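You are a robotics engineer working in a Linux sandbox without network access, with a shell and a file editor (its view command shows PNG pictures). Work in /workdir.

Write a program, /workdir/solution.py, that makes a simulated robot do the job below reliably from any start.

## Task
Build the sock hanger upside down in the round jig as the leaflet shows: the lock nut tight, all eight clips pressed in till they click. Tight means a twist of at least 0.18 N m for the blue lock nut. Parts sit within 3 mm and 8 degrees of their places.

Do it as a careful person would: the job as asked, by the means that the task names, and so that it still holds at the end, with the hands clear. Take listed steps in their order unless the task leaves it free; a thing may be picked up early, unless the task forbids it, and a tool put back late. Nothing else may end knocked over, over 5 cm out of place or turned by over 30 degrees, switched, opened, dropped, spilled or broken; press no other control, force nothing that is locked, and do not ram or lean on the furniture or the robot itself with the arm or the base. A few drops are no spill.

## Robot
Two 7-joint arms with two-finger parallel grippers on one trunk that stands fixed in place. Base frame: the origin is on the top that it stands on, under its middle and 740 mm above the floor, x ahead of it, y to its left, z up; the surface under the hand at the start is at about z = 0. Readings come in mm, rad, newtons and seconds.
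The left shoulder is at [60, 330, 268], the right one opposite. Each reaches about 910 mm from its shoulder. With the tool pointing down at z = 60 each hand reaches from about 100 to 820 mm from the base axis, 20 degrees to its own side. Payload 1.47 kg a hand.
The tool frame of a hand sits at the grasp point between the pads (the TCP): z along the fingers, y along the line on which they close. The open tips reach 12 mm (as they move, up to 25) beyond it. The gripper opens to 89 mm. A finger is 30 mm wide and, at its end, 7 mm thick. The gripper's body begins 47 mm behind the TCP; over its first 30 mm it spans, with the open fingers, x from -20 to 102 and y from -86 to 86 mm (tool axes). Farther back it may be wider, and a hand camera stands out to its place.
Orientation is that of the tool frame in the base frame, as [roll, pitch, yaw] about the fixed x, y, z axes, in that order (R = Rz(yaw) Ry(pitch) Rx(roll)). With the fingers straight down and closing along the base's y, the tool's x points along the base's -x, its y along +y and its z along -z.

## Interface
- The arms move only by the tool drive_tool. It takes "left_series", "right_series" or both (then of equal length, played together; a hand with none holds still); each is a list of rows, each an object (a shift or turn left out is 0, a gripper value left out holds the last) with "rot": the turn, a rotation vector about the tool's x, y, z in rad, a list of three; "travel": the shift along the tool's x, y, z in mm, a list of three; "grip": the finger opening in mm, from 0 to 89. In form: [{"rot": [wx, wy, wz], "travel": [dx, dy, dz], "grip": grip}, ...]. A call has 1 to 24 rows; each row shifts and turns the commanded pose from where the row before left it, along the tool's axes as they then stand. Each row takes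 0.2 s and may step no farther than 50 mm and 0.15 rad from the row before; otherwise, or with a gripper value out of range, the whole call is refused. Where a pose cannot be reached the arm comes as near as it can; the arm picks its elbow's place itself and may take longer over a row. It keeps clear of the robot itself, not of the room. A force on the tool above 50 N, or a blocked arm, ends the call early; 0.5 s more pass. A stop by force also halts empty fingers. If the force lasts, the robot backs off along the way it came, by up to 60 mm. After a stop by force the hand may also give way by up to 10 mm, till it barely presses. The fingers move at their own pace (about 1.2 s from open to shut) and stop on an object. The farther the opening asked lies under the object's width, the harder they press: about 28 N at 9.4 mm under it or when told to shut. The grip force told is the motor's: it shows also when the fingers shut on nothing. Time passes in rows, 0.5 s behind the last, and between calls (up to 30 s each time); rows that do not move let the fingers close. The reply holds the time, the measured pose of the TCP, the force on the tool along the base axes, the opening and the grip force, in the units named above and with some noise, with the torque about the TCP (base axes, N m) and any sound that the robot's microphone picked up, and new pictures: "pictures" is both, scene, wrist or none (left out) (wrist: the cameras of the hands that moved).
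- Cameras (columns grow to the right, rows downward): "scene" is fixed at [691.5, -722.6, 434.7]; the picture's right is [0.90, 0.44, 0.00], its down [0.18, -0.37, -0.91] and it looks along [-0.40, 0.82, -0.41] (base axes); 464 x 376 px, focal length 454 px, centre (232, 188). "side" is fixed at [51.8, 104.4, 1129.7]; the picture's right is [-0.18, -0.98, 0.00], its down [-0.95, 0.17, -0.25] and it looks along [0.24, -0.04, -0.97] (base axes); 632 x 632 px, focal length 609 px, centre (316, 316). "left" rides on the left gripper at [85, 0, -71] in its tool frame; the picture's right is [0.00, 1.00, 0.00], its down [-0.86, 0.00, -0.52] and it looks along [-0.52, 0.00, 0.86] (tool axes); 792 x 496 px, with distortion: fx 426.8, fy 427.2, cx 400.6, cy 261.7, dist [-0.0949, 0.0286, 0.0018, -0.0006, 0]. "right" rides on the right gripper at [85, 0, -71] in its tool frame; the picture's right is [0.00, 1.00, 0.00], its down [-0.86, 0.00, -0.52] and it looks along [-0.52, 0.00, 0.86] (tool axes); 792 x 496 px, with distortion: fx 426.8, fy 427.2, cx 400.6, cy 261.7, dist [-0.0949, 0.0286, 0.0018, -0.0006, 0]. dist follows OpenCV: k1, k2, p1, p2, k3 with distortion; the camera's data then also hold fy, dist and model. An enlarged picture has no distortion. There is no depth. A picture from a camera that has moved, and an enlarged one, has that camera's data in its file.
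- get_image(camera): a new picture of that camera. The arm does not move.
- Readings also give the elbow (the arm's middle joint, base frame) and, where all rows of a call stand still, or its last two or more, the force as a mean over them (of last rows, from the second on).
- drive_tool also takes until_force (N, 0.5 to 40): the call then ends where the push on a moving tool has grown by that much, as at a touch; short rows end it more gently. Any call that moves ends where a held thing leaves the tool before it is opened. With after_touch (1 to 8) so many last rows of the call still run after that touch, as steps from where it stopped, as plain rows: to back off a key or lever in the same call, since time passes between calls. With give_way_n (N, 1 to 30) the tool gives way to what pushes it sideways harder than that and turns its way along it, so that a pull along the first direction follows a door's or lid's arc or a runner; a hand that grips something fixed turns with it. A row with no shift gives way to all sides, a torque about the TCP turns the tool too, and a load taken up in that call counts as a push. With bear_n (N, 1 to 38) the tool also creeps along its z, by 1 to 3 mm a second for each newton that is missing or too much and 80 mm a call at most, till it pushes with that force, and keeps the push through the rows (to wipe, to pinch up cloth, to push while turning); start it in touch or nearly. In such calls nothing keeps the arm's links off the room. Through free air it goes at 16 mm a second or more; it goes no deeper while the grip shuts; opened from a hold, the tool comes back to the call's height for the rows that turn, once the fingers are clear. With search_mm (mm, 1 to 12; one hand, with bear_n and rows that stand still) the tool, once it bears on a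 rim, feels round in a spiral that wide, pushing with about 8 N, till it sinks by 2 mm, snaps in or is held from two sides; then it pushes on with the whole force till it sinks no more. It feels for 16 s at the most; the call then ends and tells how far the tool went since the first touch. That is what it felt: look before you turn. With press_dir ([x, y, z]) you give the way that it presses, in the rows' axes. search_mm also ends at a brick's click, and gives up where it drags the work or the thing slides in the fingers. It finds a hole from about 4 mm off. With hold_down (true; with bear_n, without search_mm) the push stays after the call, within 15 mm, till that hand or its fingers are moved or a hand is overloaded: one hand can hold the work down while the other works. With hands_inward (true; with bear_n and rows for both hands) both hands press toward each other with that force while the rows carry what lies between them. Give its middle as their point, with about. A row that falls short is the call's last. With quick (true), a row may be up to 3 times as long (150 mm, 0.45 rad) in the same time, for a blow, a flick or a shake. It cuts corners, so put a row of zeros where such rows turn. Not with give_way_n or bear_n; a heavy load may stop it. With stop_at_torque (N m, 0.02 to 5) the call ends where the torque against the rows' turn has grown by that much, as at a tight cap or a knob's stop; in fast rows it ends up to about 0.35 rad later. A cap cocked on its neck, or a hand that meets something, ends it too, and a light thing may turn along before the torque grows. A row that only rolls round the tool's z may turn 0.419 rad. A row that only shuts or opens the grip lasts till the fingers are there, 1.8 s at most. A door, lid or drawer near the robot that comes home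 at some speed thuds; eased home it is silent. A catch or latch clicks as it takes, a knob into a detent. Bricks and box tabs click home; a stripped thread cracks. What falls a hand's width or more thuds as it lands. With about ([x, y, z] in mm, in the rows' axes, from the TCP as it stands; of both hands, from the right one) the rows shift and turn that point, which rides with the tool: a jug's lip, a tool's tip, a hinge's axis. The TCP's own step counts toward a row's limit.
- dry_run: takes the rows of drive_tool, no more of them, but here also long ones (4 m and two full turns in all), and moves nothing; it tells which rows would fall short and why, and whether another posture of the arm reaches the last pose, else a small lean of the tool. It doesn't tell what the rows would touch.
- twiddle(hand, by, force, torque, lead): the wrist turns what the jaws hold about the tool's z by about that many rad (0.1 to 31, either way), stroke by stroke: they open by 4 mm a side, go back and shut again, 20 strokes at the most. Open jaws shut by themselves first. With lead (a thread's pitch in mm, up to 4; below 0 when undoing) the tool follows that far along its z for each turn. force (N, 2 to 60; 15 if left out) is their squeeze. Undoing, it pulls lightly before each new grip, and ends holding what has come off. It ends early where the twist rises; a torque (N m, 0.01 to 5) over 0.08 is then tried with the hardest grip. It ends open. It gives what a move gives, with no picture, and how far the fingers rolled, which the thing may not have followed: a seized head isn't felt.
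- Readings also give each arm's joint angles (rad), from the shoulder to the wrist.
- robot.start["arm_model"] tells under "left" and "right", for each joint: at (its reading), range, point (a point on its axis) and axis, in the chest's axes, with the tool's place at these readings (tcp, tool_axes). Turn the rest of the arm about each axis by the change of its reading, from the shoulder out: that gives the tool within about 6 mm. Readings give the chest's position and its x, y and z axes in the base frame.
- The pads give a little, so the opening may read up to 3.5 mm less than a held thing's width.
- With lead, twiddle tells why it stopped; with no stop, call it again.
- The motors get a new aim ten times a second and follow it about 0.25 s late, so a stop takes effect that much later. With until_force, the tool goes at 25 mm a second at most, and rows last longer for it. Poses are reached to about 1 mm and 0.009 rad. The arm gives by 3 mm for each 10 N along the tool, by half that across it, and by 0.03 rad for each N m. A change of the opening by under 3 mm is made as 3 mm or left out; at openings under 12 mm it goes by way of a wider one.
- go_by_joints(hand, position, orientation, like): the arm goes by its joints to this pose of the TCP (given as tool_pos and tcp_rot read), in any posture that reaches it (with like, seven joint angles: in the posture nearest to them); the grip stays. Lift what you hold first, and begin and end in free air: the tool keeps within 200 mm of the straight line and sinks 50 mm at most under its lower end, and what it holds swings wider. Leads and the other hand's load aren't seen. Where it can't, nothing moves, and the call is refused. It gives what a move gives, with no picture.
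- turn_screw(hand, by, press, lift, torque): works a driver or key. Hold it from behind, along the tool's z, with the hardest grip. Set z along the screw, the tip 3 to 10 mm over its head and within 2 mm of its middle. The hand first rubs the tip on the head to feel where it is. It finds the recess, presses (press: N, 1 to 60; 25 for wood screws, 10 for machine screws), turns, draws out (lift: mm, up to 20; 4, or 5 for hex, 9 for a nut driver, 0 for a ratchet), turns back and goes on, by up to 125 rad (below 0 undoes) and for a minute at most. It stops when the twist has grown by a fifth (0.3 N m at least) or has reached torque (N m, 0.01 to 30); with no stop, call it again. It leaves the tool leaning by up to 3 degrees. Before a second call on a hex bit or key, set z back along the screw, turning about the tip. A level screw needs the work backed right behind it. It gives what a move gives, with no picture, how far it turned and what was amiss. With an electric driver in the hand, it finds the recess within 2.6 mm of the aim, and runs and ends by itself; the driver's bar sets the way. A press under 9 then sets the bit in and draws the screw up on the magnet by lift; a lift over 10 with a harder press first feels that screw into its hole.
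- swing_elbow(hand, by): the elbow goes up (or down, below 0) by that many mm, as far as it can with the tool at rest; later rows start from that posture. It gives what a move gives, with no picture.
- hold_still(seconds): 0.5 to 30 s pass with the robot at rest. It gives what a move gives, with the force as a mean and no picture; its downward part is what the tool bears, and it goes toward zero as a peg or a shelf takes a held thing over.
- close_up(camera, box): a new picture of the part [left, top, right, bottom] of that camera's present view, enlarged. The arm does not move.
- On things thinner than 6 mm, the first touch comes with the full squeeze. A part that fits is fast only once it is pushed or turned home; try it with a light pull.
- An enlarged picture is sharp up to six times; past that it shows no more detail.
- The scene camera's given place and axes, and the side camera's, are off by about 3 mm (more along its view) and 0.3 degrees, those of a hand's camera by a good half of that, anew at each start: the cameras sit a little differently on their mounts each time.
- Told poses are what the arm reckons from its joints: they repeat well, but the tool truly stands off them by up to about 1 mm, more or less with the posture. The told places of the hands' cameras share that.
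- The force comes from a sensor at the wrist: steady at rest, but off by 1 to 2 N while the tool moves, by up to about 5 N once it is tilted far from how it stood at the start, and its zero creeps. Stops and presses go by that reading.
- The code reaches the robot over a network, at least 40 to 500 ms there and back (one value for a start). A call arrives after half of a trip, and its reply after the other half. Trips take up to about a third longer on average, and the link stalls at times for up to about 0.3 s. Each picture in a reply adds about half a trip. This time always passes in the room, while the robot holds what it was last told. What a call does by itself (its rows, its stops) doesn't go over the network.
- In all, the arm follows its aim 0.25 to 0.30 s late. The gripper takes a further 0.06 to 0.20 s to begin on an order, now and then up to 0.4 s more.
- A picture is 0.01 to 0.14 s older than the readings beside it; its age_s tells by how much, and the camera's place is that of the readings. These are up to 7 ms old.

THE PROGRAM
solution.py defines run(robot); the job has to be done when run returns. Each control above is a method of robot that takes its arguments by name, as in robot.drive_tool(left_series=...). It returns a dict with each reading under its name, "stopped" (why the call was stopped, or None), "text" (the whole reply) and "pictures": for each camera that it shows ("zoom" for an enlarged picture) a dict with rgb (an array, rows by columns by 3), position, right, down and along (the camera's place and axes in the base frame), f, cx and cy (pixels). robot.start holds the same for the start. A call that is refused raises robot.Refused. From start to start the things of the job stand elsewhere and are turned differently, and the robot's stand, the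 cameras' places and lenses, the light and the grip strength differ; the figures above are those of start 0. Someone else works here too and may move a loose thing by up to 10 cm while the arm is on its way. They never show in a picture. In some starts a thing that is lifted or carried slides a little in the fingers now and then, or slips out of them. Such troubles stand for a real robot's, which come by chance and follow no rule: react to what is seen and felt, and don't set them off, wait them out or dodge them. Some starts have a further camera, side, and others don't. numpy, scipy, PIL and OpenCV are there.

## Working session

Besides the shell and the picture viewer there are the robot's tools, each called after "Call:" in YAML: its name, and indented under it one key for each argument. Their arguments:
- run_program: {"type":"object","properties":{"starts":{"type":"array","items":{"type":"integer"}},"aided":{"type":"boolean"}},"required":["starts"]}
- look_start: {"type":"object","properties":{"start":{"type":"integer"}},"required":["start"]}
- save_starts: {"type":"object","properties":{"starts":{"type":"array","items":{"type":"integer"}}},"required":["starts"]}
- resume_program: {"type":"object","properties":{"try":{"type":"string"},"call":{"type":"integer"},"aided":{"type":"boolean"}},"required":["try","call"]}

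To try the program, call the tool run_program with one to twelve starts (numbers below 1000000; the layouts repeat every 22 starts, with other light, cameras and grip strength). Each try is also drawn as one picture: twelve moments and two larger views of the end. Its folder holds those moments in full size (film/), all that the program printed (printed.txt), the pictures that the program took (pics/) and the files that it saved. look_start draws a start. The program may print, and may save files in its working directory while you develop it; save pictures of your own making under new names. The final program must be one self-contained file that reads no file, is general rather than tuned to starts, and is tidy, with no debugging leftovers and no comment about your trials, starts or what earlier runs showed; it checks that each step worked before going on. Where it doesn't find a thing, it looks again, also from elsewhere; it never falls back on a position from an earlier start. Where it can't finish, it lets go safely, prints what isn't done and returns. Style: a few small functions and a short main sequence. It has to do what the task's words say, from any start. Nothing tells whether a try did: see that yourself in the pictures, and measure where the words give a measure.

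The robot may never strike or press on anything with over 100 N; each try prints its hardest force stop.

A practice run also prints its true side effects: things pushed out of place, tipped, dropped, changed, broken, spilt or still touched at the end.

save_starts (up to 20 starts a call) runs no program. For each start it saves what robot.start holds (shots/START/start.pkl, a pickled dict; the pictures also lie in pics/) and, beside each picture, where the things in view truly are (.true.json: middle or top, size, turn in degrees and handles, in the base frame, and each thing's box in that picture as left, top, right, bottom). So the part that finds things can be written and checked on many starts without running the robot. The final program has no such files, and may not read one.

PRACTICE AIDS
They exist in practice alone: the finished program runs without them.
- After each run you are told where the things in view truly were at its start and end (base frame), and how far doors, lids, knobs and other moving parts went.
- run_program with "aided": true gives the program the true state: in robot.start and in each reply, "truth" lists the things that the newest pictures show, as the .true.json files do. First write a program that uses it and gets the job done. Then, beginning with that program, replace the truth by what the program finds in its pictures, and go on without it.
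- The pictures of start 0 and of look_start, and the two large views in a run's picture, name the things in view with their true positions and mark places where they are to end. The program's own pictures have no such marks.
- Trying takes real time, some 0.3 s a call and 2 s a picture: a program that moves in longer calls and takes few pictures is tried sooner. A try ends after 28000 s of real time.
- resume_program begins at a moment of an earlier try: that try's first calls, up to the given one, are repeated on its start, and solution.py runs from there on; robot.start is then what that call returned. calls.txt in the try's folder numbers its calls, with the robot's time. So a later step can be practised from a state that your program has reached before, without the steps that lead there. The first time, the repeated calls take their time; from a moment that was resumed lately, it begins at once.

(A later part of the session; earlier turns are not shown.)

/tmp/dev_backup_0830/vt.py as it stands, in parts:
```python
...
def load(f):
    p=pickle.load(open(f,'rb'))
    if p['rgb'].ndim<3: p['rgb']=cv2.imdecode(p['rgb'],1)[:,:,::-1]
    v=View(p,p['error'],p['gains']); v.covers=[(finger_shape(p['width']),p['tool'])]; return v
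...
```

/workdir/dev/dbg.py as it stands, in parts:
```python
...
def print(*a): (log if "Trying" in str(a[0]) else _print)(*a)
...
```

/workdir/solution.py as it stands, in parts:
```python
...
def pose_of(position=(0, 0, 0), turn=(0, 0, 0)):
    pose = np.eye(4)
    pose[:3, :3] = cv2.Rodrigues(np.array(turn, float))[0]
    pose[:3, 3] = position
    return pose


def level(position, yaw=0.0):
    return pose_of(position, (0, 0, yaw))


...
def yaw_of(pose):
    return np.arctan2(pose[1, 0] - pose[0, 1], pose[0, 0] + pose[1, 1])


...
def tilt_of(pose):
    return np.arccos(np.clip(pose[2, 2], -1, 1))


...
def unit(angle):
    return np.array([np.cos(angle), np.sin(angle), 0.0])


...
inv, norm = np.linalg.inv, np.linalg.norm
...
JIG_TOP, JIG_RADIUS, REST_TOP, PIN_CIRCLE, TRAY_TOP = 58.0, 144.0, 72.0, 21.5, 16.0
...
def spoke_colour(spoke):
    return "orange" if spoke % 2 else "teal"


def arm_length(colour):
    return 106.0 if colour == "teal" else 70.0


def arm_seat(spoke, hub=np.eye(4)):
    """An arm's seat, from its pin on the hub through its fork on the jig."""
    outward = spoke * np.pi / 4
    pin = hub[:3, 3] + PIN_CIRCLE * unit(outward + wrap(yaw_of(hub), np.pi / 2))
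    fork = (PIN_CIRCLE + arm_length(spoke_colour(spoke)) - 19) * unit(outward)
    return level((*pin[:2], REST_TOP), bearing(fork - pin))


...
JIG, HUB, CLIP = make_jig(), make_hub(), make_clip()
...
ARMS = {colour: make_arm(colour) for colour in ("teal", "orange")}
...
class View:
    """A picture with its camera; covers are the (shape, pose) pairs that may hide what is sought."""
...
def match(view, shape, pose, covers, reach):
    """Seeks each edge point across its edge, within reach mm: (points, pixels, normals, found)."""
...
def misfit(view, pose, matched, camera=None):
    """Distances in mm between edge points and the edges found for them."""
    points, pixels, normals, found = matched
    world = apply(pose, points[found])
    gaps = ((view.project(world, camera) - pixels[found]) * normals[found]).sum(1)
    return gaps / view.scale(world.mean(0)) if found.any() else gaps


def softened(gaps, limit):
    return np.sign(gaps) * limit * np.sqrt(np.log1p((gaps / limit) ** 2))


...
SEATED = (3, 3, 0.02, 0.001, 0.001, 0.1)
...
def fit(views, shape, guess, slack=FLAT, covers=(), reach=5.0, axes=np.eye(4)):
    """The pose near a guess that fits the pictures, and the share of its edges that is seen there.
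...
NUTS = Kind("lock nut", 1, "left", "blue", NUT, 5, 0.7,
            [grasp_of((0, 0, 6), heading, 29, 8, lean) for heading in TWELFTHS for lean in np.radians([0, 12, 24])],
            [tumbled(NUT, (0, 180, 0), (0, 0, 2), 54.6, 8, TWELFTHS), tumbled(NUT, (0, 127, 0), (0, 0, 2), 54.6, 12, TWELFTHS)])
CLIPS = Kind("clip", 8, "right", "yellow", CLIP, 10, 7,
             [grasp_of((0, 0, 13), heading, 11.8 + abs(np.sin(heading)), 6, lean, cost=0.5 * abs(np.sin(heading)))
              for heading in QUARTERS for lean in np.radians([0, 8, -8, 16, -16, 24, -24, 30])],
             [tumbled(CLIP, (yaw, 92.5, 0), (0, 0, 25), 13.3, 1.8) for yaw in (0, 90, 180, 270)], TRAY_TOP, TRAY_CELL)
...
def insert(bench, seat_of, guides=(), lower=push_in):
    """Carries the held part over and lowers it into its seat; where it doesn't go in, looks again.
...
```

```bash
cd /workdir; cat > dev/endmeasure.py <<'E'
# measures all clips and the nut in the last four right-hand views of a run
import sys,glob,json; sys.path.insert(0,'/workdir')
from solution import *
from PIL import Image
np.set_printoptions(precision=1,suppress=True,linewidth=200)
def go(run,centre):
    fs=sorted(glob.glob(f'/workdir/runs/{run}/pics/*_right.json'),key=lambda f:int(f.split('/')[-1].split('_')[0]))[-4:]
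    pics=[]
    for f in fs:
        p=json.load(open(f)); p['rgb']=np.array(Image.open(f[:-5]+'.png').convert('RGB')); p['position']=np.array(p['position']); pics.append(p)
    views=[View(p) for p in pics]
    seats=[level((PIN_CIRCLE+arm_length(spoke_colour(s)))*unit(s*np.pi/4)+(0,0,87),s*np.pi/4) for s in range(8)]
    best=None
    for yaw in (0,np.pi/2):
        jig=level((*centre,0),yaw)
        cov=[(CLIPS.shape,jig@s) for s in seats]+[(ARMS[spoke_colour(s)],jig@arm_seat(s)) for s in range(8)]+[(NUTS.shape,jig@level((0,0,80),0))]
        fits=[fit([v],JIG,jig,(3,3,3,.005,.005,.02),cov,reach=5) for v in views]
        if best is None or sum(s for _,s in fits)>best[0]: best=sum(s for _,s in fits),jig,cov,fits
    _,jig,cov,fits=best
    ms=[match(v,JIG,p,cov,1.5) for v,(p,_) in zip(views,fits)]
    at=lambda x: level(jig[:3,3]+x[:3],yaw_of(jig)+x[3])
    def err(x):
        m=pose_of(x[4:7],x[7:]); return np.r_[softened(np.concatenate([misfit(v,at(x),k,v.told@m) for v,k in zip(views,ms)]),.3),x[2],x[4:7]/5,x[7:]*60]
    x=least_squares(err,np.zeros(10),x_scale=[1,1,1,.01,1,1,1,.01,.01,.01]).x
    J=at(x); views=[View(p,x[4:]) for p in pics]
    print(run,'jig',J[:3,3],round(np.degrees(yaw_of(J)),2),'scores',[round(s,2) for _,s in fits])
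    cov=[(c[0],J@inv(jig)@c[1]) for c in cov]
    for i,(sh,p) in enumerate(cov):
        if 8<=i<16: continue
        q,s=fit(views,sh,p,(3,3,1,.02,.02,.1),cov[:i]+cov[i+1:],reach=4)
        q2,s2=fit(views,sh,p,SEATED,cov[:i]+cov[i+1:],reach=3)
        d=(inv(p)@q)
        print('  ',i,'base',(jig@inv(J)@q)[:3,3],'radial/side/up',d[:3,3],'|%.1f|'%norm(d[:3,3]),'tilt %.1f'%np.degrees(tilt_of(q)),'score %.2f'%s,'| seated fit',(inv(p)@q2)[:2,3],'%.2f'%s2)
for a in sys.argv[1:]:
    r,x,y=a.split(','); go(r,(float(x),float(y)))
E
timeout 500 python dev/endmeasure.py 064_start21,365,50 064_start20,265,50 064_start84,365,50 064_start85,365,50 064_start86,265,50 064_start87,365,50
```

```text
064_start21 jig [365.4  50.3  -0. ] 90.03 scores [0.9, 0.84, 1.0, 1.0]
   0 base [365.4 176.6  86.1] radial/side/up [-0.9 -0.4 -0.9] |1.3| tilt 0.4 score 0.77 | seated fit [-1.  -0.3] 0.69
   1 base [300.9 114.4  85.7] radial/side/up [-0.6 -0.3 -1.3] |1.5| tilt 0.6 score 0.75 | seated fit [-0.5 -0.1] 0.61
   2 base [238.8  49.7  87. ] radial/side/up [-1.3  0.3  0. ] |1.4| tilt 0.6 score 0.59 | seated fit [-1.2  0.3] 0.57
   3 base [299.8 -14.9  85.3] radial/side/up [ 0.5 -0.2 -1.7] |1.8| tilt 0.6 score 0.70 | seated fit [ 0.1 -0.4] 0.55
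   4 base [365.  -77.7  86.4] radial/side/up [ 0.2 -0.  -0.6] |0.6| tilt 0.6 score 0.58 | seated fit [-0.  0.] 0.50
   5 base [430.4 -14.7  85.2] radial/side/up [ 0.5  0.5 -1.8] |1.9| tilt 0.4 score 0.62 | seated fit [0.2 0.5] 0.36
   6 base [492.3  50.4  85.7] radial/side/up [-0.2  0.4 -1.3] |1.4| tilt 0.9 score 0.59 | seated fit [-0.5  0.2] 0.51
   7 base [428.8 115.   85.2] radial/side/up [-0.4  0.9 -1.8] |2.0| tilt 0.6 score 0.73 | seated fit [-0.2  1.1] 0.48
   16 base [365.2  50.2  79. ] radial/side/up [ 0.2 -0.2 -1. ] |1.0| tilt 0.4 score 0.63 | seated fit [ 0.2 -0.3] 0.53
064_start20 jig [264.2  50.4   0.1] 0.26 scores [0.99, 0.99, 0.95, 0.98]
   0 base [392.5  50.8  86.2] radial/side/up [-0.   0.8 -0.8] |1.2| tilt 0.5 score 0.73 | seated fit [-0.2  0.6] 0.71
   1 base [329.5 115.8  86. ] radial/side/up [ 0.6  0.9 -1. ] |1.5| tilt 0.3 score 0.76 | seated fit [0.6 0.9] 0.61
   2 base [265.  177.5  86. ] radial/side/up [ 0.  0. -1.] |1.0| tilt 0.3 score 0.64 | seated fit [-0.1  0.1] 0.59
   3 base [199.8 115.3  86.1] radial/side/up [ 0.8 -0.  -0.9] |1.2| tilt 0.6 score 0.66 | seated fit [0.9 0.2] 0.56
   4 base [137.2  50.1  87.2] radial/side/up [ 0.3 -0.1  0.2] |0.4| tilt 0.4 score 0.46 | seated fit [ 0.3 -0.2] 0.46
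   5 base [199.6 -15.1  85.8] radial/side/up [ 0.8 -0.2 -1.2] |1.5| tilt 0.4 score 0.59 | seated fit [ 0.6 -0.3] 0.50
   6 base [265.8 -76.9  86.8] radial/side/up [-0.6  0.8 -0.2] |1.1| tilt 0.7 score 0.64 | seated fit [-0.7  0.6] 0.61
   7 base [329.7 -14.   85.8] radial/side/up [-0.5  0.5 -1.2] |1.4| tilt 0.4 score 0.69 | seated fit [-0.8  0.4] 0.53
   16 base [265.   50.1  79.5] radial/side/up [-0.   0.1 -0.5] |0.5| tilt 0.3 score 0.59 | seated fit [-0.   0.1] 0.59
064_start84 jig [365.   50.3   0.1] 90.04 scores [0.96, 0.99, 0.75, 0.65]
   0 base [365.6 177.8  86.2] radial/side/up [ 0.3 -0.6 -0.8] |1.0| tilt 0.5 score 0.78 | seated fit [ 0.2 -0.4] 0.75
   1 base [300.1 116.4  86.2] radial/side/up [ 1.3 -1.1 -0.8] |1.9| tilt 0.1 score 0.74 | seated fit [ 1.3 -1.1] 0.69
   2 base [236.3  50.4  87.4] radial/side/up [ 1.2 -0.4  0.4] |1.4| tilt 0.5 score 0.63 | seated fit [ 1.3 -0.5] 0.59
   3 base [298.6 -15.3  85.8] radial/side/up [ 1.6 -0.7 -1.2] |2.1| tilt 0.7 score 0.75 | seated fit [ 1.3 -0.6] 0.58
   4 base [365.3 -78.9  87.4] radial/side/up [1.4 0.3 0.4] |1.5| tilt 0.4 score 0.68 | seated fit [1.4 0.4] 0.61
   5 base [431.  -14.7  85.9] radial/side/up [ 0.9  0.9 -1.1] |1.7| tilt 0.4 score 0.56 | seated fit [0.7 1. ] 0.46
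   6 base [492.1  50.8  86.5] radial/side/up [-0.4  0.8 -0.5] |1.0| tilt 0.1 score 0.70 | seated fit [-0.5  0.8] 0.65
   7 base [428.9 115.   86.2] radial/side/up [-0.3  0.8 -0.8] |1.2| tilt 0.7 score 0.77 | seated fit [-0.1  0.8] 0.68
   16 base [364.9  49.5  80.1] radial/side/up [-0.5  0.1  0.1] |0.5| tilt 0.3 score 0.68 | seated fit [-0.5  0.1] 0.66
064_start85 jig [365.5  50.3  -0.1] 90.22 scores [0.66, 0.87, 0.73, 0.66]
   0 base [365.6 177.4  86.2] radial/side/up [-0.1 -0.6 -0.8] |1.0| tilt 0.6 score 0.75 | seated fit [-0.2 -0.3] 0.76
   1 base [300.4 115.3  85.8] radial/side/up [ 0.3 -0.5 -1.2] |1.3| tilt 0.5 score 0.80 | seated fit [ 0.5 -0.3] 0.69
   2 base [236.2  50.2  87.3] radial/side/up [ 1.3 -0.2  0.3] |1.3| tilt 0.5 score 0.63 | seated fit [ 1.3 -0.3] 0.61
   3 base [298.9 -16.3  86. ] radial/side/up [ 2.1  0.2 -1. ] |2.3| tilt 0.7 score 0.73 | seated fit [1.8 0.1] 0.67
   4 base [365.1 -79.   87.5] radial/side/up [1.5 0.1 0.5] |1.6| tilt 0.3 score 0.62 | seated fit [1.5 0.2] 0.63
   5 base [430.4 -15.   85.9] radial/side/up [ 0.7  0.3 -1.1] |1.3| tilt 0.3 score 0.61 | seated fit [0.5 0.2] 0.52
   6 base [492.6  49.4  86.5] radial/side/up [ 0.1 -0.6 -0.5] |0.8| tilt 0.4 score 0.62 | seated fit [-0.2 -0.6] 0.61
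   7 base [429.4 114.2  86.1] radial/side/up [-0.6 -0.2 -0.9] |1.1| tilt 0.3 score 0.74 | seated fit [-0.5 -0.3] 0.65
   16 base [365.   49.5  80.1] radial/side/up [-0.5 -0.   0.1] |0.5| tilt 0.4 score 0.67 | seated fit [-0.5 -0. ] 0.67
064_start86 jig [265.1  50.7  -0.1] 89.85 scores [0.93, 0.73, 0.6, 0.99]
   0 base [264.6 177.3  86.1] radial/side/up [-0.2  0.4 -0.9] |1.0| tilt 0.4 score 0.75 | seated fit [-0.5  0.6] 0.69
   1 base [200.5 114.9  85.6] radial/side/up [ 0.  -0.3 -1.4] |1.4| tilt 0.6 score 0.71 | seated fit [ 0.1 -0. ] 0.58
   2 base [137.2  50.   87.3] radial/side/up [ 0.3 -0.   0.3] |0.5| tilt 1.0 score 0.62 | seated fit [0.4 0.2] 0.60
   3 base [200.1 -14.6  85.3] radial/side/up [ 0.1 -0.2 -1.7] |1.7| tilt 0.1 score 0.65 | seated fit [-0.1 -0.4] 0.61
   4 base [264.9 -78.   86.3] radial/side/up [ 0.5 -0.1 -0.7] |0.9| tilt 0.6 score 0.46 | seated fit [ 0.4 -0.1] 0.47
   5 base [329.9 -14.3  85.3] radial/side/up [-0.1  0.4 -1.7] |1.7| tilt 0.3 score 0.58 | seated fit [-0.3  0.3] 0.46
   6 base [392.7  50.6  86.1] radial/side/up [ 0.2  0.6 -0.9] |1.1| tilt 0.7 score 0.58 | seated fit [-0.2  0.3] 0.56
   7 base [328.9 115.   85.7] radial/side/up [-0.4  0.8 -1.3] |1.5| tilt 0.3 score 0.79 | seated fit [-0.4  0.6] 0.58
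   16 base [264.7  49.6  79.4] radial/side/up [-0.4  0.3 -0.6] |0.8| tilt 0.5 score 0.69 | seated fit [-0.4  0.3] 0.60
064_start87 jig [364.3  50.1  -0. ] 90.02 scores [0.84, 0.99, 0.97, 0.99]
   0 base [364.5 177.5  86.4] radial/side/up [-0.   0.5 -0.6] |0.8| tilt 0.8 score 0.60 | seated fit [-0.4  0.7] 0.59
   1 base [300.2 115.4  85.7] radial/side/up [ 0.5 -0.4 -1.3] |1.5| tilt 0.3 score 0.62 | seated fit [ 0.5 -0.4] 0.53
   2 base [237.9  49.8  87.5] radial/side/up [-0.4  0.2  0.5] |0.7| tilt 0.5 score 0.47 | seated fit [-0.4  0.1] 0.45
   3 base [299.8 -15.2  85.9] radial/side/up [ 0.7  0.  -1.1] |1.3| tilt 0.9 score 0.71 | seated fit [ 0.4 -0.1] 0.65
   4 base [365.3 -77.1  87. ] radial/side/up [-0.4  0.3 -0. ] |0.5| tilt 1.0 score 0.67 | seated fit [-0.6  0.5] 0.62
   5 base [430.4 -14.2  85.8] radial/side/up [ 0.1  0.8 -1.2] |1.4| tilt 0.6 score 0.68 | seated fit [-0.1  1.1] 0.58
   6 base [493.   50.8  85.6] radial/side/up [ 0.5  0.8 -1.4] |1.7| tilt 0.7 score 0.66 | seated fit [0.2 0.8] 0.62
   7 base [429.1 115.1  85.6] radial/side/up [-0.1  0.8 -1.4] |1.6| tilt 0.6 score 0.75 | seated fit [0.1 0.7] 0.61
   16 base [365.1  49.8  79.5] radial/side/up [-0.2 -0.1 -0.5] |0.6| tilt 0.1 score 0.68 | seated fit [-0.3 -0.2] 0.64
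```

```bash
cd /workdir; sed -n 1,560p solution.py
```

```text
"""Builds the sock hanger in its jig: hook, hub, eight arms, lock nut, eight clips.

Lengths are in mm and poses are 4 x 4 matrices in the base frame. A hand's "heading" is the
compass direction of its tool x, the side that carries the camera.
"""
from dataclasses import dataclass
from functools import cached_property
from itertools import product

import cv2
import numpy as np
from scipy import ndimage
from scipy.optimize import least_squares
from scipy.spatial import ConvexHull, KDTree
from scipy.spatial.transform import Rotation


class Trouble(Exception):
    """A step did not work."""


class DeadEnd(Exception):
    """The job can't go on."""


# ---------------------------------------------------------------- poses

def pose_of(position=(0, 0, 0), turn=(0, 0, 0)):
    pose = np.eye(4)
    pose[:3, :3] = cv2.Rodrigues(np.array(turn, float))[0]
    pose[:3, 3] = position
    return pose


def level(position, yaw=0.0):
    return pose_of(position, (0, 0, yaw))


def tool_down(position, heading, lean=0.0):
    return level(position, heading) @ pose_of(turn=(np.pi, 0, 0)) @ pose_of(turn=(0, lean, 0))


def shifted(pose, shift):
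    return pose_of(shift) @ pose


def raised(pose, height):
    return shifted(pose, (0, 0, height))


def apply(pose, points):
    return np.asarray(points, float) @ pose[:3, :3].T + pose[:3, 3]


def turn_of(pose):
    return Rotation.from_matrix(pose[:3, :3]).as_rotvec()


def yaw_of(pose):
    return np.arctan2(pose[1, 0] - pose[0, 1], pose[0, 0] + pose[1, 1])


def heading_of(pose):
    return np.arctan2(pose[0, 1], -pose[1, 1])


def tilt_of(pose):
    return np.arccos(np.clip(pose[2, 2], -1, 1))


def lean_of(tool):
    return np.pi - tilt_of(tool)


def backed(tool, distance):
    return tool @ pose_of((0, 0, -distance))


def alike(pose, other, within=5):
    return bool(norm((pose - other)[:3, 3]) < within and norm(turn_of(inv(pose) @ other)) < 0.15)


def wrap(angle, period=2 * np.pi):
    return (angle + period / 2) % period - period / 2


def unit(angle):
    return np.array([np.cos(angle), np.sin(angle), 0.0])


def bearing(vector):
    return np.arctan2(vector[1], vector[0])


def lattice(*axes):
    return np.stack(np.meshgrid(*axes, indexing="ij"), -1).astype(float)


inv, norm = np.linalg.inv, np.linalg.norm
QUARTERS, TWELFTHS, BOTH_WAYS = np.arange(4) * np.pi / 2, np.arange(12) * np.pi / 6, (0, np.pi)


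# ---------------------------------------------------------------- shapes of the things

JIG_TOP, JIG_RADIUS, REST_TOP, PIN_CIRCLE, TRAY_TOP = 58.0, 144.0, 72.0, 21.5, 16.0
WRIST_LENGTH = 247.0


class Solid:
    """A convex piece. Its colour names the contrast that its outline is found by."""

    def __init__(self, vertices, colour=None):
        self.vertices, self.colour = np.asarray(vertices, float), colour
        self.faces = np.unique(ConvexHull(self.vertices).equations.round(4), axis=0)

    def hides(self, eye, points, grow, reach=1.0):
        """Which sight lines pass through it, grown by grow, up to reach times the way to their point."""
        outside = self.faces[:, :3] @ eye + self.faces[:, 3] - grow
        rate = (points - eye) @ self.faces[:, :3].T + 1e-9
        crossing = -outside / rate
        return np.where(rate < 0, crossing, 0).max(1) < np.where(rate > 0, crossing, 99).min(1).clip(max=reach)

    def shell(self, pitch=4.0):
        """Points on and just under its surface."""
        low, high = self.vertices.min(0), self.vertices.max(0)
        grid = lattice(*[np.linspace(a, b, int((b - a) / pitch) + 2) for a, b in zip(low, high)]).reshape(-1, 3)
        depth = -(grid @ self.faces[:, :3].T + self.faces[:, 3]).max(1)
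        return np.vstack([self.vertices, grid[(depth > -0.01) & (depth < 0.8 * pitch)]])


class Shape:
    """Solids, and rims on upper faces: (anticlockwise corners, contrast of the inside)."""

    def __init__(self, solids, rims=(), folds=1):
        self.solids, self.rims, self.folds = solids, rims, folds
        self.vertices = np.vstack([s.vertices for s in solids])
        self.middle = (self.vertices.min(0) + self.vertices.max(0)) / 2
        self.radius = norm(self.vertices - self.middle, axis=1).max()
        self.centres = np.array([s.vertices.mean(0) for s in solids])
        self.radii = np.array([norm(s.vertices - c, axis=1).max() for s, c in zip(solids, self.centres)])

    def in_line(self, eye, points):
        """The numbers of the solids that may stand in line with the eye and one of the points."""
        rays, toward = points - eye, self.centres - eye
        along = toward @ (rays / norm(rays, axis=1, keepdims=True)).T
        return np.flatnonzero(((toward ** 2).sum(1)[:, None] - along.clip(0) ** 2 < (self.radii[:, None] + 1) ** 2).any(1))

    @cached_property
    def cloud(self):
        return np.vstack([s.shell() for s in self.solids])


def circle(radius, z, centre=(0, 0, 0), count=32):
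    return np.array([radius * unit(a) for a in np.linspace(0, 2 * np.pi, count + 1)]) + (*centre[:2], z)


def oblong(x0, x1, half, z, y=0.0):
    return np.array([(x0, y + half, z), (x0, y - half, z), (x1, y - half, z), (x1, y + half, z), (x0, y + half, z)])


def turned(profile, colour, centre=(0, 0, 0), count=32):
    return Solid(np.vstack([circle(r, z, centre, count)[1:] for r, z in profile]), colour)


def block(x0, x1, half, z0, z1, colour=None, y=0.0, yaw=0.0):
    corners = np.vstack([oblong(x0, x1, half, z, y)[1:] for z in (z0, z1)])
    return Solid(apply(level((0, 0, 0), yaw), corners), colour)


def spoke_colour(spoke):
    return "orange" if spoke % 2 else "teal"


def arm_length(colour):
    return 106.0 if colour == "teal" else 70.0


def arm_seat(spoke, hub=np.eye(4)):
    """An arm's seat, from its pin on the hub through its fork on the jig."""
    outward = spoke * np.pi / 4
    pin = hub[:3, 3] + PIN_CIRCLE * unit(outward + wrap(yaw_of(hub), np.pi / 2))
    fork = (PIN_CIRCLE + arm_length(spoke_colour(spoke)) - 19) * unit(outward)
    return level((*pin[:2], REST_TOP), bearing(fork - pin))


def spoke_of(pose):
    return round(bearing(pose[:3, 3]) / (np.pi / 4)) % 8


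def make_jig():
    solids = [turned([(JIG_RADIUS, 44), (JIG_RADIUS, JIG_TOP)], None, count=48), block(-50, 50, 35, 0, 44)]
    rims = [(oblong(-24.3, 24.3, 4.6, JIG_TOP), "dark")]
    for spoke in range(8):
        colour, yaw = spoke_colour(spoke), spoke * np.pi / 4
        end = PIN_CIRCLE + arm_length(colour)
        solids.append(block(end - 25, end + 8, 9, JIG_TOP, REST_TOP, yaw=yaw))
        solids += [block(end - 25, end - 13, 2.3, REST_TOP, REST_TOP + 5.5, y=y, yaw=yaw) for y in (-6.9, 6.9)]
        stripe = np.roll(oblong(35, end - 27, 3, JIG_TOP)[:4], 1, axis=0)
        rims.append((apply(level((0, 0, 0), yaw), stripe), colour))
    jig = Shape(solids, rims, folds=2)
    keep_off = [circle(JIG_RADIUS + 2, z, count=400) for z in (43, 50, JIG_TOP)]
    jig.cloud = np.vstack([jig.cloud] + keep_off)
    return jig


def make_hook():
    """The whole hook, and the head that shows while it hangs in a slot."""
    post = [block(-5.9, 5.9, 5.9, 3.8, 13, "pale"), turned([(5.1, 13), (5.1, 36), (4.2, 38)], "pale", count=16)]
    bend = [(17 * np.cos(a), 0, 17 * np.sin(a) - 31.5) for a in np.radians(np.linspace(141, 365, 9))]
    spine = np.array([(0, 0, 0), (0, 0, -10.7), *bend])
    rings = [apply(pose_of(point, (0, np.arctan2(along[0], along[2]), 0)), circle(4, 0, count=12)[1:])
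             for point, along in zip(spine, np.gradient(spine, axis=0))]
    loop, flange = [Solid(np.vstack(pair), "pale") for pair in zip(rings, rings[1:])], [(13, 0), (13, 3.8)]
    return (Shape([turned(flange, "pale")] + post + loop, [(circle(4.2, 38), "any")]),
            Shape([turned(flange, None)] + post, [(circle(13, 3.8), "pale")], folds=2))


def make_stand(head):
    rims = head.rims + [(oblong(-24.3, 24.3, 4.6, 0), "dark"), (oblong(-36, 36, 22, 0), "wood")]
    return Shape(head.solids + [block(-36, 36, 22, -JIG_TOP, 0)], rims, folds=2)


def make_hub():
    pins = [turned([(2.75, 10), (2.75, 15.3), (1.75, 17)], spoke_colour(k), PIN_CIRCLE * unit(k * np.pi / 4), 12)
            for k in range(8)]
    return Shape([turned([(29.4, 0), (29.4, 10)], "any", count=48)] + pins, [(oblong(-6.35, 6.35, 6.35, 10), "any")], 4)


def make_arm(colour):
    end = (arm_length(colour), 0, 0)
    solids = [turned([(7.3, 0), (7.3, 8)], colour), turned([(8.8, 0), (8.8, 15)], colour, end),
              block(6, 17, 4, 0, 8, colour), block(15.5, end[0] - 7.5, 3.9, 0, 11.7, colour)]
    return Shape(solids, [(circle(3.25, 8), "dark"), (circle(5.35, 15, end), "dark"), (circle(8.8, 15, end), "light")])


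def make_clip():
    def jaws(*profile):
        return Solid(np.vstack([oblong(-x, x, 5.9, z)[1:] for x, z in profile]), "yellow")
    return Shape([turned([(2.7, -10), (3.9, -8.2), (3.9, 0)], "yellow", count=16), turned([(7.3, 0), (7.3, 2.4)], "yellow"),
                  jaws((7.2, 2.4), (5.9, 17)), jaws((5.9, 17), (5.9, 31), (3.0, 40))], folds=2)


JIG, HUB, CLIP = make_jig(), make_hub(), make_clip()
HOOK, HOOK_HEAD = make_hook()
STAND = make_stand(HOOK_HEAD)
ARMS = {colour: make_arm(colour) for colour in ("teal", "orange")}
NUT = Shape([turned([(27.3, 0), (27.3, 4)], "blue", count=48), turned([(14.4, 4), (14.4, 21)], "blue")],
            [(circle(14.1, 21), "light")], folds=36)
STAND_BLOCK = Shape([STAND.solids[-1], block(-40, 40, 35, -JIG_TOP, 3.5 - JIG_TOP)])
TRAY_CELL = Shape([turned([(34, -TRAY_TOP), (34, 0)], None, count=12)])
COLUMN = Shape([turned([(64, 0), (64, 12)], None), turned([(48, 12), (48, 330)], None)])
LEAFLET = Shape([Solid(np.vstack([oblong(-8, 190, 222, 0), oblong(182, 190, 222, 230)]))])


def tip_reach(opening):
    """How far the finger tips stand out beyond the TCP."""
    return np.interp(opening, (0, 15, 30, 45, 60, 75, 89), (24.8, 25.1, 24.8, 23.4, 21.0, 17.2, 12.0))


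def gripper_boxes(opening):
    """Lower and upper corners, in the tool frame, of body, camera, cable box, wrist, fingers and knuckles."""
    tip, gap = tip_reach(opening), opening / 2
    boxes = [((-22, -58, -150), (22, 58, -47)), ((20, -22, -105), (102, 22, -47)), ((-75, -30, -170), (40, 30, -85)),
             ((-90, -90, -300), (90, 90, -190))]
    for x, out, back, front in ((15, 7, 50, 0), (9, 14, 50, 9), (19, 35, 75, 48)):
        boxes += [((-x, gap, tip - back), (x, gap + out, tip - front)), ((-x, -gap - out, tip - back), (x, -gap, tip - front))]
    return np.array(boxes, float)


def gripper_corners(opening):
    return np.array([corner for low, high in gripper_boxes(opening) for corner in product(*zip(low, high))])


def finger_shape(opening):
    return Shape([block(a[0], b[0], (b[1] - a[1]) / 2, a[2], b[2], y=(a[1] + b[1]) / 2) for a, b in gripper_boxes(opening)[4:]])


# ---------------------------------------------------------------- seeing

CONTRASTS = {"teal": (-1, 1, 0), "orange": (0.7, 0, -0.7), "blue": (-1, 0, 1), "yellow": (-0.3, 1, -1.1),
             "pale": (-0.3, 0, 1), "wood": (1, 0, -1), "light": (0.4, 0.4, 0.4), "dark": (-0.4, -0.4, -0.4)}
ORANGE_ON_WOOD = (1, -1.1, -0.2)
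HUES = {"teal": (150, 200, 0.3), "orange": (8, 33, 0.58), "blue": (205, 245, 0.35), "yellow": (40, 66, 0.62),
        "wood": (24, 52, 0.27)}


class View:
    """A picture with its camera; covers are the (shape, pose) pairs that may hide what is sought."""

    def __init__(self, picture, error=np.zeros(6), gains=1.0, offset=(0, 0, 0)):
        self.lens, self.covers = picture, []
        self.rgb = (picture["rgb"] * gains).astype(np.float32)
        axes = Rotation.from_matrix(np.array([picture[k] for k in ("right", "down", "along")]).T)
        self.told = pose_of(picture["position"] + np.array(offset), axes.as_rotvec())
        self.pose = self.told @ pose_of(error[:3], error[3:])
        self.size = np.array(self.rgb.shape[1::-1])
        self.focal = np.array([picture["f"], picture.get("fy", picture["f"])])
        self.centre = np.array([picture["cx"], picture["cy"]]) - 0.5
        self.dist = np.array(picture.get("dist", np.zeros(5)), float)

    def project(self, points, camera=None):
        x, y, z = apply(inv(self.pose if camera is None else camera), points).T
        x, y = (x / z.clip(1)).clip(-1.6, 1.6), (y / z.clip(1)).clip(-1.6, 1.6)
        k1, k2, p1, p2, k3 = self.dist
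        r = x * x + y * y
        gain = 1 + r * (k1 + r * (k2 + r * k3))
        bent = (x * gain + 2 * p1 * x * y + p2 * (r + 2 * x * x), y * gain + p1 * (r + 2 * y * y) + 2 * p2 * x * y)
        return np.stack(bent, -1) * self.focal + self.centre

    def on_level(self, pixels, z):
        flat = (np.reshape(pixels, (-1, 1, 2)) - self.centre) / self.focal
        flat = cv2.undistortPoints(flat, np.eye(3), self.dist)[:, 0]
        rays = np.c_[flat, np.ones(len(flat))] @ self.pose[:3, :3].T
        return (self.pose[:3, 3] + rays * (z - self.pose[2, 3]) / rays[:, 2:].clip(max=-0.02)).squeeze()

    def scale(self, point):
        """Pixels per mm at a point."""
        return self.focal[0] / max(apply(inv(self.pose), point)[2], 1)

    def shows(self, points, margin=4):
        pixels = self.project(points)
        return ((pixels > margin) & (pixels < self.size - margin)).all(-1)

    def uncovered(self, points, covers):
        free = self.shows(points)
        for shape, pose in covers:
            back = inv(pose)
            eye, local = apply(back, self.pose[:3, 3]), apply(back, points)
            for number in shape.in_line(eye, local):
                free &= ~shape.solids[number].hides(eye, local, grow=0.8, reach=0.985)
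        return free

    @cached_property
    def hsv(self):
        return cv2.split(cv2.cvtColor(cv2.GaussianBlur(self.rgb, (0, 0), 0.8) / 255, cv2.COLOR_RGB2HSV))

    def mask(self, colour):
        hue, saturation, value = self.hsv
        if colour == "pale":
            return (saturation < 0.25) & (value > 1.45 * np.median(value[(saturation < 0.25) & (value > 0.14)].clip(max=0.45)))
        low, high, least = HUES[colour]
        return (hue > low) & (hue < high) & (saturation > least) & (value > 0.12)


def strung(corners, pixels, spacing):
    """Points and directions along a polyline, evenly spaced in the picture."""
    way = np.r_[0, np.cumsum(norm(np.diff(pixels, axis=0), axis=1))]
    count = int(np.clip(way[-1] / spacing, 8, 90))
    at = (np.arange(count) + 0.5) / count * way[-1]
    leg = np.clip(np.searchsorted(way, at) - 1, 0, len(corners) - 2)
    along = corners[leg + 1] - corners[leg]
    share = (at - way[leg]) / np.maximum(way[leg + 1] - way[leg], 1e-9)
    return corners[leg] + along * share[:, None], along / (norm(along, axis=1, keepdims=True) + 1e-9)


def edges(view, shape, pose, covers):
    """The visible edge points of a shape: (points, directions, contrasts), in the shape's frame."""
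    eye, spacing = apply(inv(pose), view.pose[:3, 3]), max(2.5, 1.6 * view.scale(apply(pose, shape.middle)))
    lines = [(corners, colour, -1) for corners, colour in shape.rims if corners[0, 2] < eye[2]]
    for number, solid in enumerate(shape.solids):
        if solid.colour:
            pixels = view.project(apply(pose, solid.vertices)).astype(np.float32)
            hull = cv2.convexHull(pixels, clockwise=True, returnPoints=False).ravel()
            lines.append((solid.vertices[np.r_[hull, hull[0]]], solid.colour, number))
    columns = []
    for corners, colour, owner in lines:
        points, along = strung(corners, view.project(apply(pose, corners)), spacing)
        columns.append((points, along, [colour] * len(points), [owner] * len(points)))
    points, along, colours, owners = (np.concatenate(column) for column in zip(*columns))
    free = view.uncovered(apply(pose, points), view.covers + list(covers))
    outward = np.cross(points - eye, along)
    probes = points + 0.6 * (owners >= 0)[:, None] * outward / (norm(outward, axis=1, keepdims=True) + 1e-9)
    for number in shape.in_line(eye, points):
        solid = shape.solids[number]
        alike = (owners >= 0) & (colours == solid.colour)
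        free &= (owners == number) | ~solid.hides(eye, probes, -0.25, np.where(alike, 9, 1))
    return points[free], along[free], colours[free]


def match(view, shape, pose, covers, reach):
    """Seeks each edge point across its edge, within reach mm: (points, pixels, normals, found)."""
    points, along, colours = edges(view, shape, pose, covers)
    if len(points) == 0:
        return points, points[:, :2], points[:, :2], np.zeros(0, bool)
    pixels = view.project(apply(pose, points))
    tangents = view.project(apply(pose, points + 0.1 * along)) - pixels
    tangents /= norm(tangents, axis=1, keepdims=True) + 1e-9
    normals = tangents[:, ::-1] * (-1, 1)
    span = np.ceil(max(2.0, reach * view.scale(apply(pose, shape.middle))))
    steps = np.arange(-span - 3, span + 3.1, 0.5)
    grid = (pixels[:, None] + normals[:, None] * steps[:, None]).astype(np.float32)
    profile = sum(cv2.remap(view.rgb, grid + np.float32(k * tangents[:, None]), None, cv2.INTER_LINEAR,
                            borderMode=cv2.BORDER_REPLICATE) for k in (-1, 0, 1)) / 3
    slopes = ndimage.gaussian_filter1d(profile, 1.8, axis=1, order=1) * 2
    weights = np.array([CONTRASTS.get(colour, (0, 0, 0)) for colour in colours], float)
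    weights[(colours == "orange") & (profile[:, -1, 2] < 0.75 * profile[:, -1, 0])] = ORANGE_ON_WOOD
    fall = np.where((colours == "any")[:, None], norm(slopes, axis=2) / 2, -np.einsum("nsc,nc->ns", slopes, weights))
    best = np.argmax((fall * np.exp(-0.7 * (steps / span) ** 2))[:, 6:-6], axis=1) + 6
    rows = np.arange(len(points))
    for _ in range(2):
        best += np.argmax([fall[rows, best + k] for k in (-1, 0, 1)], axis=0) - 1
    before, peak, after = (fall[rows, best + k] for k in (-1, 0, 1))
    found = (peak > 2.0) & (peak >= before) & (peak >= after)
    offsets = steps[best] + 0.25 * ((before - after) / np.minimum(before - 2 * peak + after, -1e-6)).clip(-2, 2)
    return points, pixels + normals * offsets[:, None], normals, found


def misfit(view, pose, matched, camera=None):
    """Distances in mm between edge points and the edges found for them."""
    points, pixels, normals, found = matched
    world = apply(pose, points[found])
    gaps = ((view.project(world, camera) - pixels[found]) * normals[found]).sum(1)
    return gaps / view.scale(world.mean(0)) if found.any() else gaps


def softened(gaps, limit):
    return np.sign(gaps) * limit * np.sqrt(np.log1p((gaps / limit) ** 2))


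FLAT = (20, 20, 0.3, 0.002, 0.002, 1.0)
SEATED = (3, 3, 0.02, 0.001, 0.001, 0.1)
FREE = (20, 20, 20, 1.0, 1.0, 1.0)


def fit(views, shape, guess, slack=FLAT, covers=(), reach=5.0, axes=np.eye(4)):
    """The pose near a guess that fits the pictures, and the share of its edges that is seen there.

    slack tells how far it may shift along and turn about the given axes, at the shape's middle.
    """
    pivot, slack = axes.copy(), np.array(slack)
    pivot[:3, 3] = apply(guess, shape.middle)
    held = inv(pivot) @ guess

    def pose_at(change):
        return pivot @ pose_of(change[:3] * slack[:3], change[3:] * slack[3:]) @ held

    def gaps_at(change):
        return np.concatenate([misfit(view, pose_at(change), m) for view, m in zip(views, matches)])

    change = np.zeros(6)
    for span in np.r_[reach, np.geomspace(reach, 0.8, 4)]:
        matches = [match(view, shape, pose_at(change), covers, span) for view in views]
        gaps, step = gaps_at(change), np.zeros(6)
        if len(gaps) < 8:
            return guess, 0.0
        rates = np.array([gaps_at(change + nudge) - gaps for nudge in np.eye(6) * 1e-3]) * 1e3
        for _ in range(8):
            weighted = rates / (1 + ((gaps + step @ rates) * 3 / span) ** 2)
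            step = -np.linalg.solve(weighted @ rates.T + np.eye(6) / 2, weighted @ gaps + change / 2)
        change = change + step
    good = abs(gaps_at(change)) < max(0.35, 0.7 / views[0].scale(pivot[:3, 3]))
    return pose_at(change), float(good.sum() / max(sum(len(m[0]) for m in matches), 20 * len(views)))


def silhouette(view, shape, pose, corner, size):
    canvas = np.zeros(size[::-1], np.uint8)
    for solid in shape.solids[:-1] if shape is STAND else shape.solids:
        pixels = (view.project(apply(pose, solid.vertices)) - corner) * 8
        cv2.fillConvexPoly(canvas, cv2.convexHull(pixels.astype(np.int32)), 1, shift=3)
    return canvas.astype(np.float32)


def likeliest(view, shape, height, mask, pixel, wander):
    """The upright poses at a height, near a pixel, whose silhouettes are most like the mask."""
    middle, trials = shape.middle[2] + height, []
    centre, pixel = view.on_level(pixel, middle), np.round(pixel).astype(int)
    half = int(shape.radius * view.scale(centre) * 1.35) + 5
    patch = cv2.getRectSubPix(mask, (2 * (half + wander) + 1,) * 2, tuple(map(float, pixel)))
    border = np.ones((2 * int(1.5 * view.scale(centre)) + 3,) * 2)
    spacing = min(7 / norm((shape.vertices - shape.middle)[:, :2], axis=1).max(), 0.4)
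    for yaw in np.arange(0, 2 * np.pi / shape.folds - 0.01, spacing):
        pose = level(centre, yaw) @ pose_of(-shape.middle)
        stencil = silhouette(view, shape, pose, pixel - half, (2 * half + 1,) * 2)
        overlap = cv2.matchTemplate(patch, 1.6 * stencil - 0.6 * cv2.dilate(stencil, border), cv2.TM_CCORR)
        _, most, _, at = cv2.minMaxLoc(overlap)
        trials.append((most / max(stencil.sum(), 1), shifted(pose, view.on_level(pixel + at - wander, middle) - centre)))
    least = max(0.3, 0.75 * max(share for share, _ in trials))
    return [pose for share, pose in trials if share > least]


def spot(view, shape, colour, height, where):
    """All things of one shape that stand upright at a height, among the places that pass where: [(pose, score)]."""
    mask, things = view.mask(colour).astype(np.float32), []
    count, labels, stats, centres = cv2.connectedComponentsWithStats(mask.astype(np.uint8))
    for label in range(1, count):
        centre = view.on_level(centres[label], shape.middle[2] + height)
        if stats[label, 4] <= 40 or not where(centre):
            continue
        blob, area = labels == label, silhouette(view, shape, pose_of(centre - shape.middle), 0, tuple(view.size)).sum()
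        while 0.35 * area < blob.sum() < 6 * area:
            pixels = np.argwhere(blob)[:, ::-1]
            wander = int(np.ptp(pixels, axis=0).max() * (0.5 if len(pixels) > 1.3 * area else 0.35)) + 2
            fits = [fit([view], shape, guess, reach=4) for guess in likeliest(view, shape, height, mask, pixels.mean(0), wander)]
            pose, score = max(fits, key=lambda f: f[1], default=(None, 0))
            if score < 0.55:
                break
            things.append((pose, score))
            taken = cv2.dilate(silhouette(view, shape, pose, 0, tuple(view.size)), np.ones((5, 5))) > 0
            if not (blob & taken).any():
                break
            blob &= ~taken
    return things


def white_balance(picture):
    """Gains that make the grey of the table, the darker part of a picture, neutral."""
    rgb = cv2.blur(picture["rgb"].astype(np.float32), (5, 5)).reshape(-1, 3)
    darker = rgb[np.argsort(rgb.max(1))[len(rgb) // 8:len(rgb) * 4 // 9]]
    return np.median(darker[:, 1:2] / darker.clip(1), axis=0) * (1.04, 1, 0.96)


def sampled(view, layer, points):
    """A picture layer's values at points in the room; 0.5 where the picture doesn't show them."""
    flat = points.reshape(-1, 3)
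    columns, rows = view.project(flat).round().astype(int).clip(0, view.size - 1).T
    return np.where(view.shows(flat, 0), layer[rows, columns], 0.5).reshape(points.shape[:-1]).astype(np.float32)


def spot_jig(view):
    """The jig's pose and its score, from its round wooden top, its stripes and its slot."""
    grid = lattice(range(0, 760, 4), range(-460, 540, 4), [JIG_TOP])[:, :, 0]
    radii = 4 * np.hypot(*np.mgrid[-42:43, -42:43])
    disc = np.select([radii < JIG_RADIUS, radii < JIG_RADIUS + 22], [1.0, -1.5])
    wood = cv2.filter2D(sampled(view, view.mask("wood"), grid) - 0.5, -1, disc, borderType=cv2.BORDER_CONSTANT)
    centre = grid.reshape(-1, 3)[wood.argmax()] * (1, 1, 0)
    stripes = np.array([r * unit(k * np.pi / 2) + (0, 0, JIG_TOP) for k in range(4) for r in range(36, 100, 2)])
    guesses = [level(centre + (x, y, 0), yaw) for x in range(-12, 13, 3) for y in range(-12, 13, 3)
               for yaw in np.radians(np.arange(0, 90, 2))]
    teal = sampled(view, view.mask("teal"), np.array([apply(guess, stripes) for guess in guesses]))
    best = guesses[teal.sum(1).argmax()]
    fits = [fit([view], JIG, best @ level((0, 0, 0), yaw), reach=4) for yaw in (0, np.pi / 2)]
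    return max(fits, key=lambda f: f[1])


def spot_leaflet(view, jig):
    """The pose of the bright card that leans behind the jig, or None."""
    value = view.hsv[2]
    bright = value > cv2.threshold((value * 255).clip(0, 255).astype(np.uint8), 0, 1, cv2.THRESH_OTSU)[0] / 255
    face = lattice((6, 14, 40, 90), range(-204, 205, 34), [0]).reshape(-1, 3) @ [[0.64, 0, 0.77], [0, 1, 0], [0, 0, 0]]
    beside = lattice((6, 14, 40, 90), (-232, -220, 220, 232), [0]).reshape(-1, 3) @ [[0.64, 0, 0.77], [0, 1, 0], [0, 0, 0]]
    table = np.vstack([beside, lattice((-16, -6), range(-204, 205, 34), [0]).reshape(-1, 3)])
    guesses = [level(jig[:3, 3] + (x, y, 0), yaw) for x in range(150, 400, 7) for y in range(-200, 201, 14)
               for yaw in np.radians(range(-21, 22, 3))]
    inside, outside = (sampled(view, bright, np.array([apply(guess, points) for guess in guesses])).mean(1)
                       for points in (face, table))
    return guesses[np.argmax(inside - outside)] if max(inside - outside) > 0.45 else None


def colour_votes(view, colour, known, points):
    """1 for the points that show a colour, -1 for those that don't, and 0 where glare or the backdrop may deceive."""
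    def before(*shapes):
        return sum(silhouette(view, shape, pose, 0, tuple(view.size)) for shape, pose in known if shape in shapes) > 0
    mask = cv2.morphologyEx(view.mask(colour).astype(np.uint8), cv2.MORPH_CLOSE, np.ones((9, 9)))
    plain = (view.hsv[1] < 0.18) | before(JIG)
    return sampled(view, np.where(cv2.dilate(mask, np.ones((3, 3))), 1.0 * ~before(LEAFLET, COLUMN), -1.0 * plain), points)


def stray_colour(views, colour, grid, known, others):
    """Which points of a grid show a colour in the pictures that can see them, and belong to nothing known."""
    points = grid.reshape(-1, 3)
```

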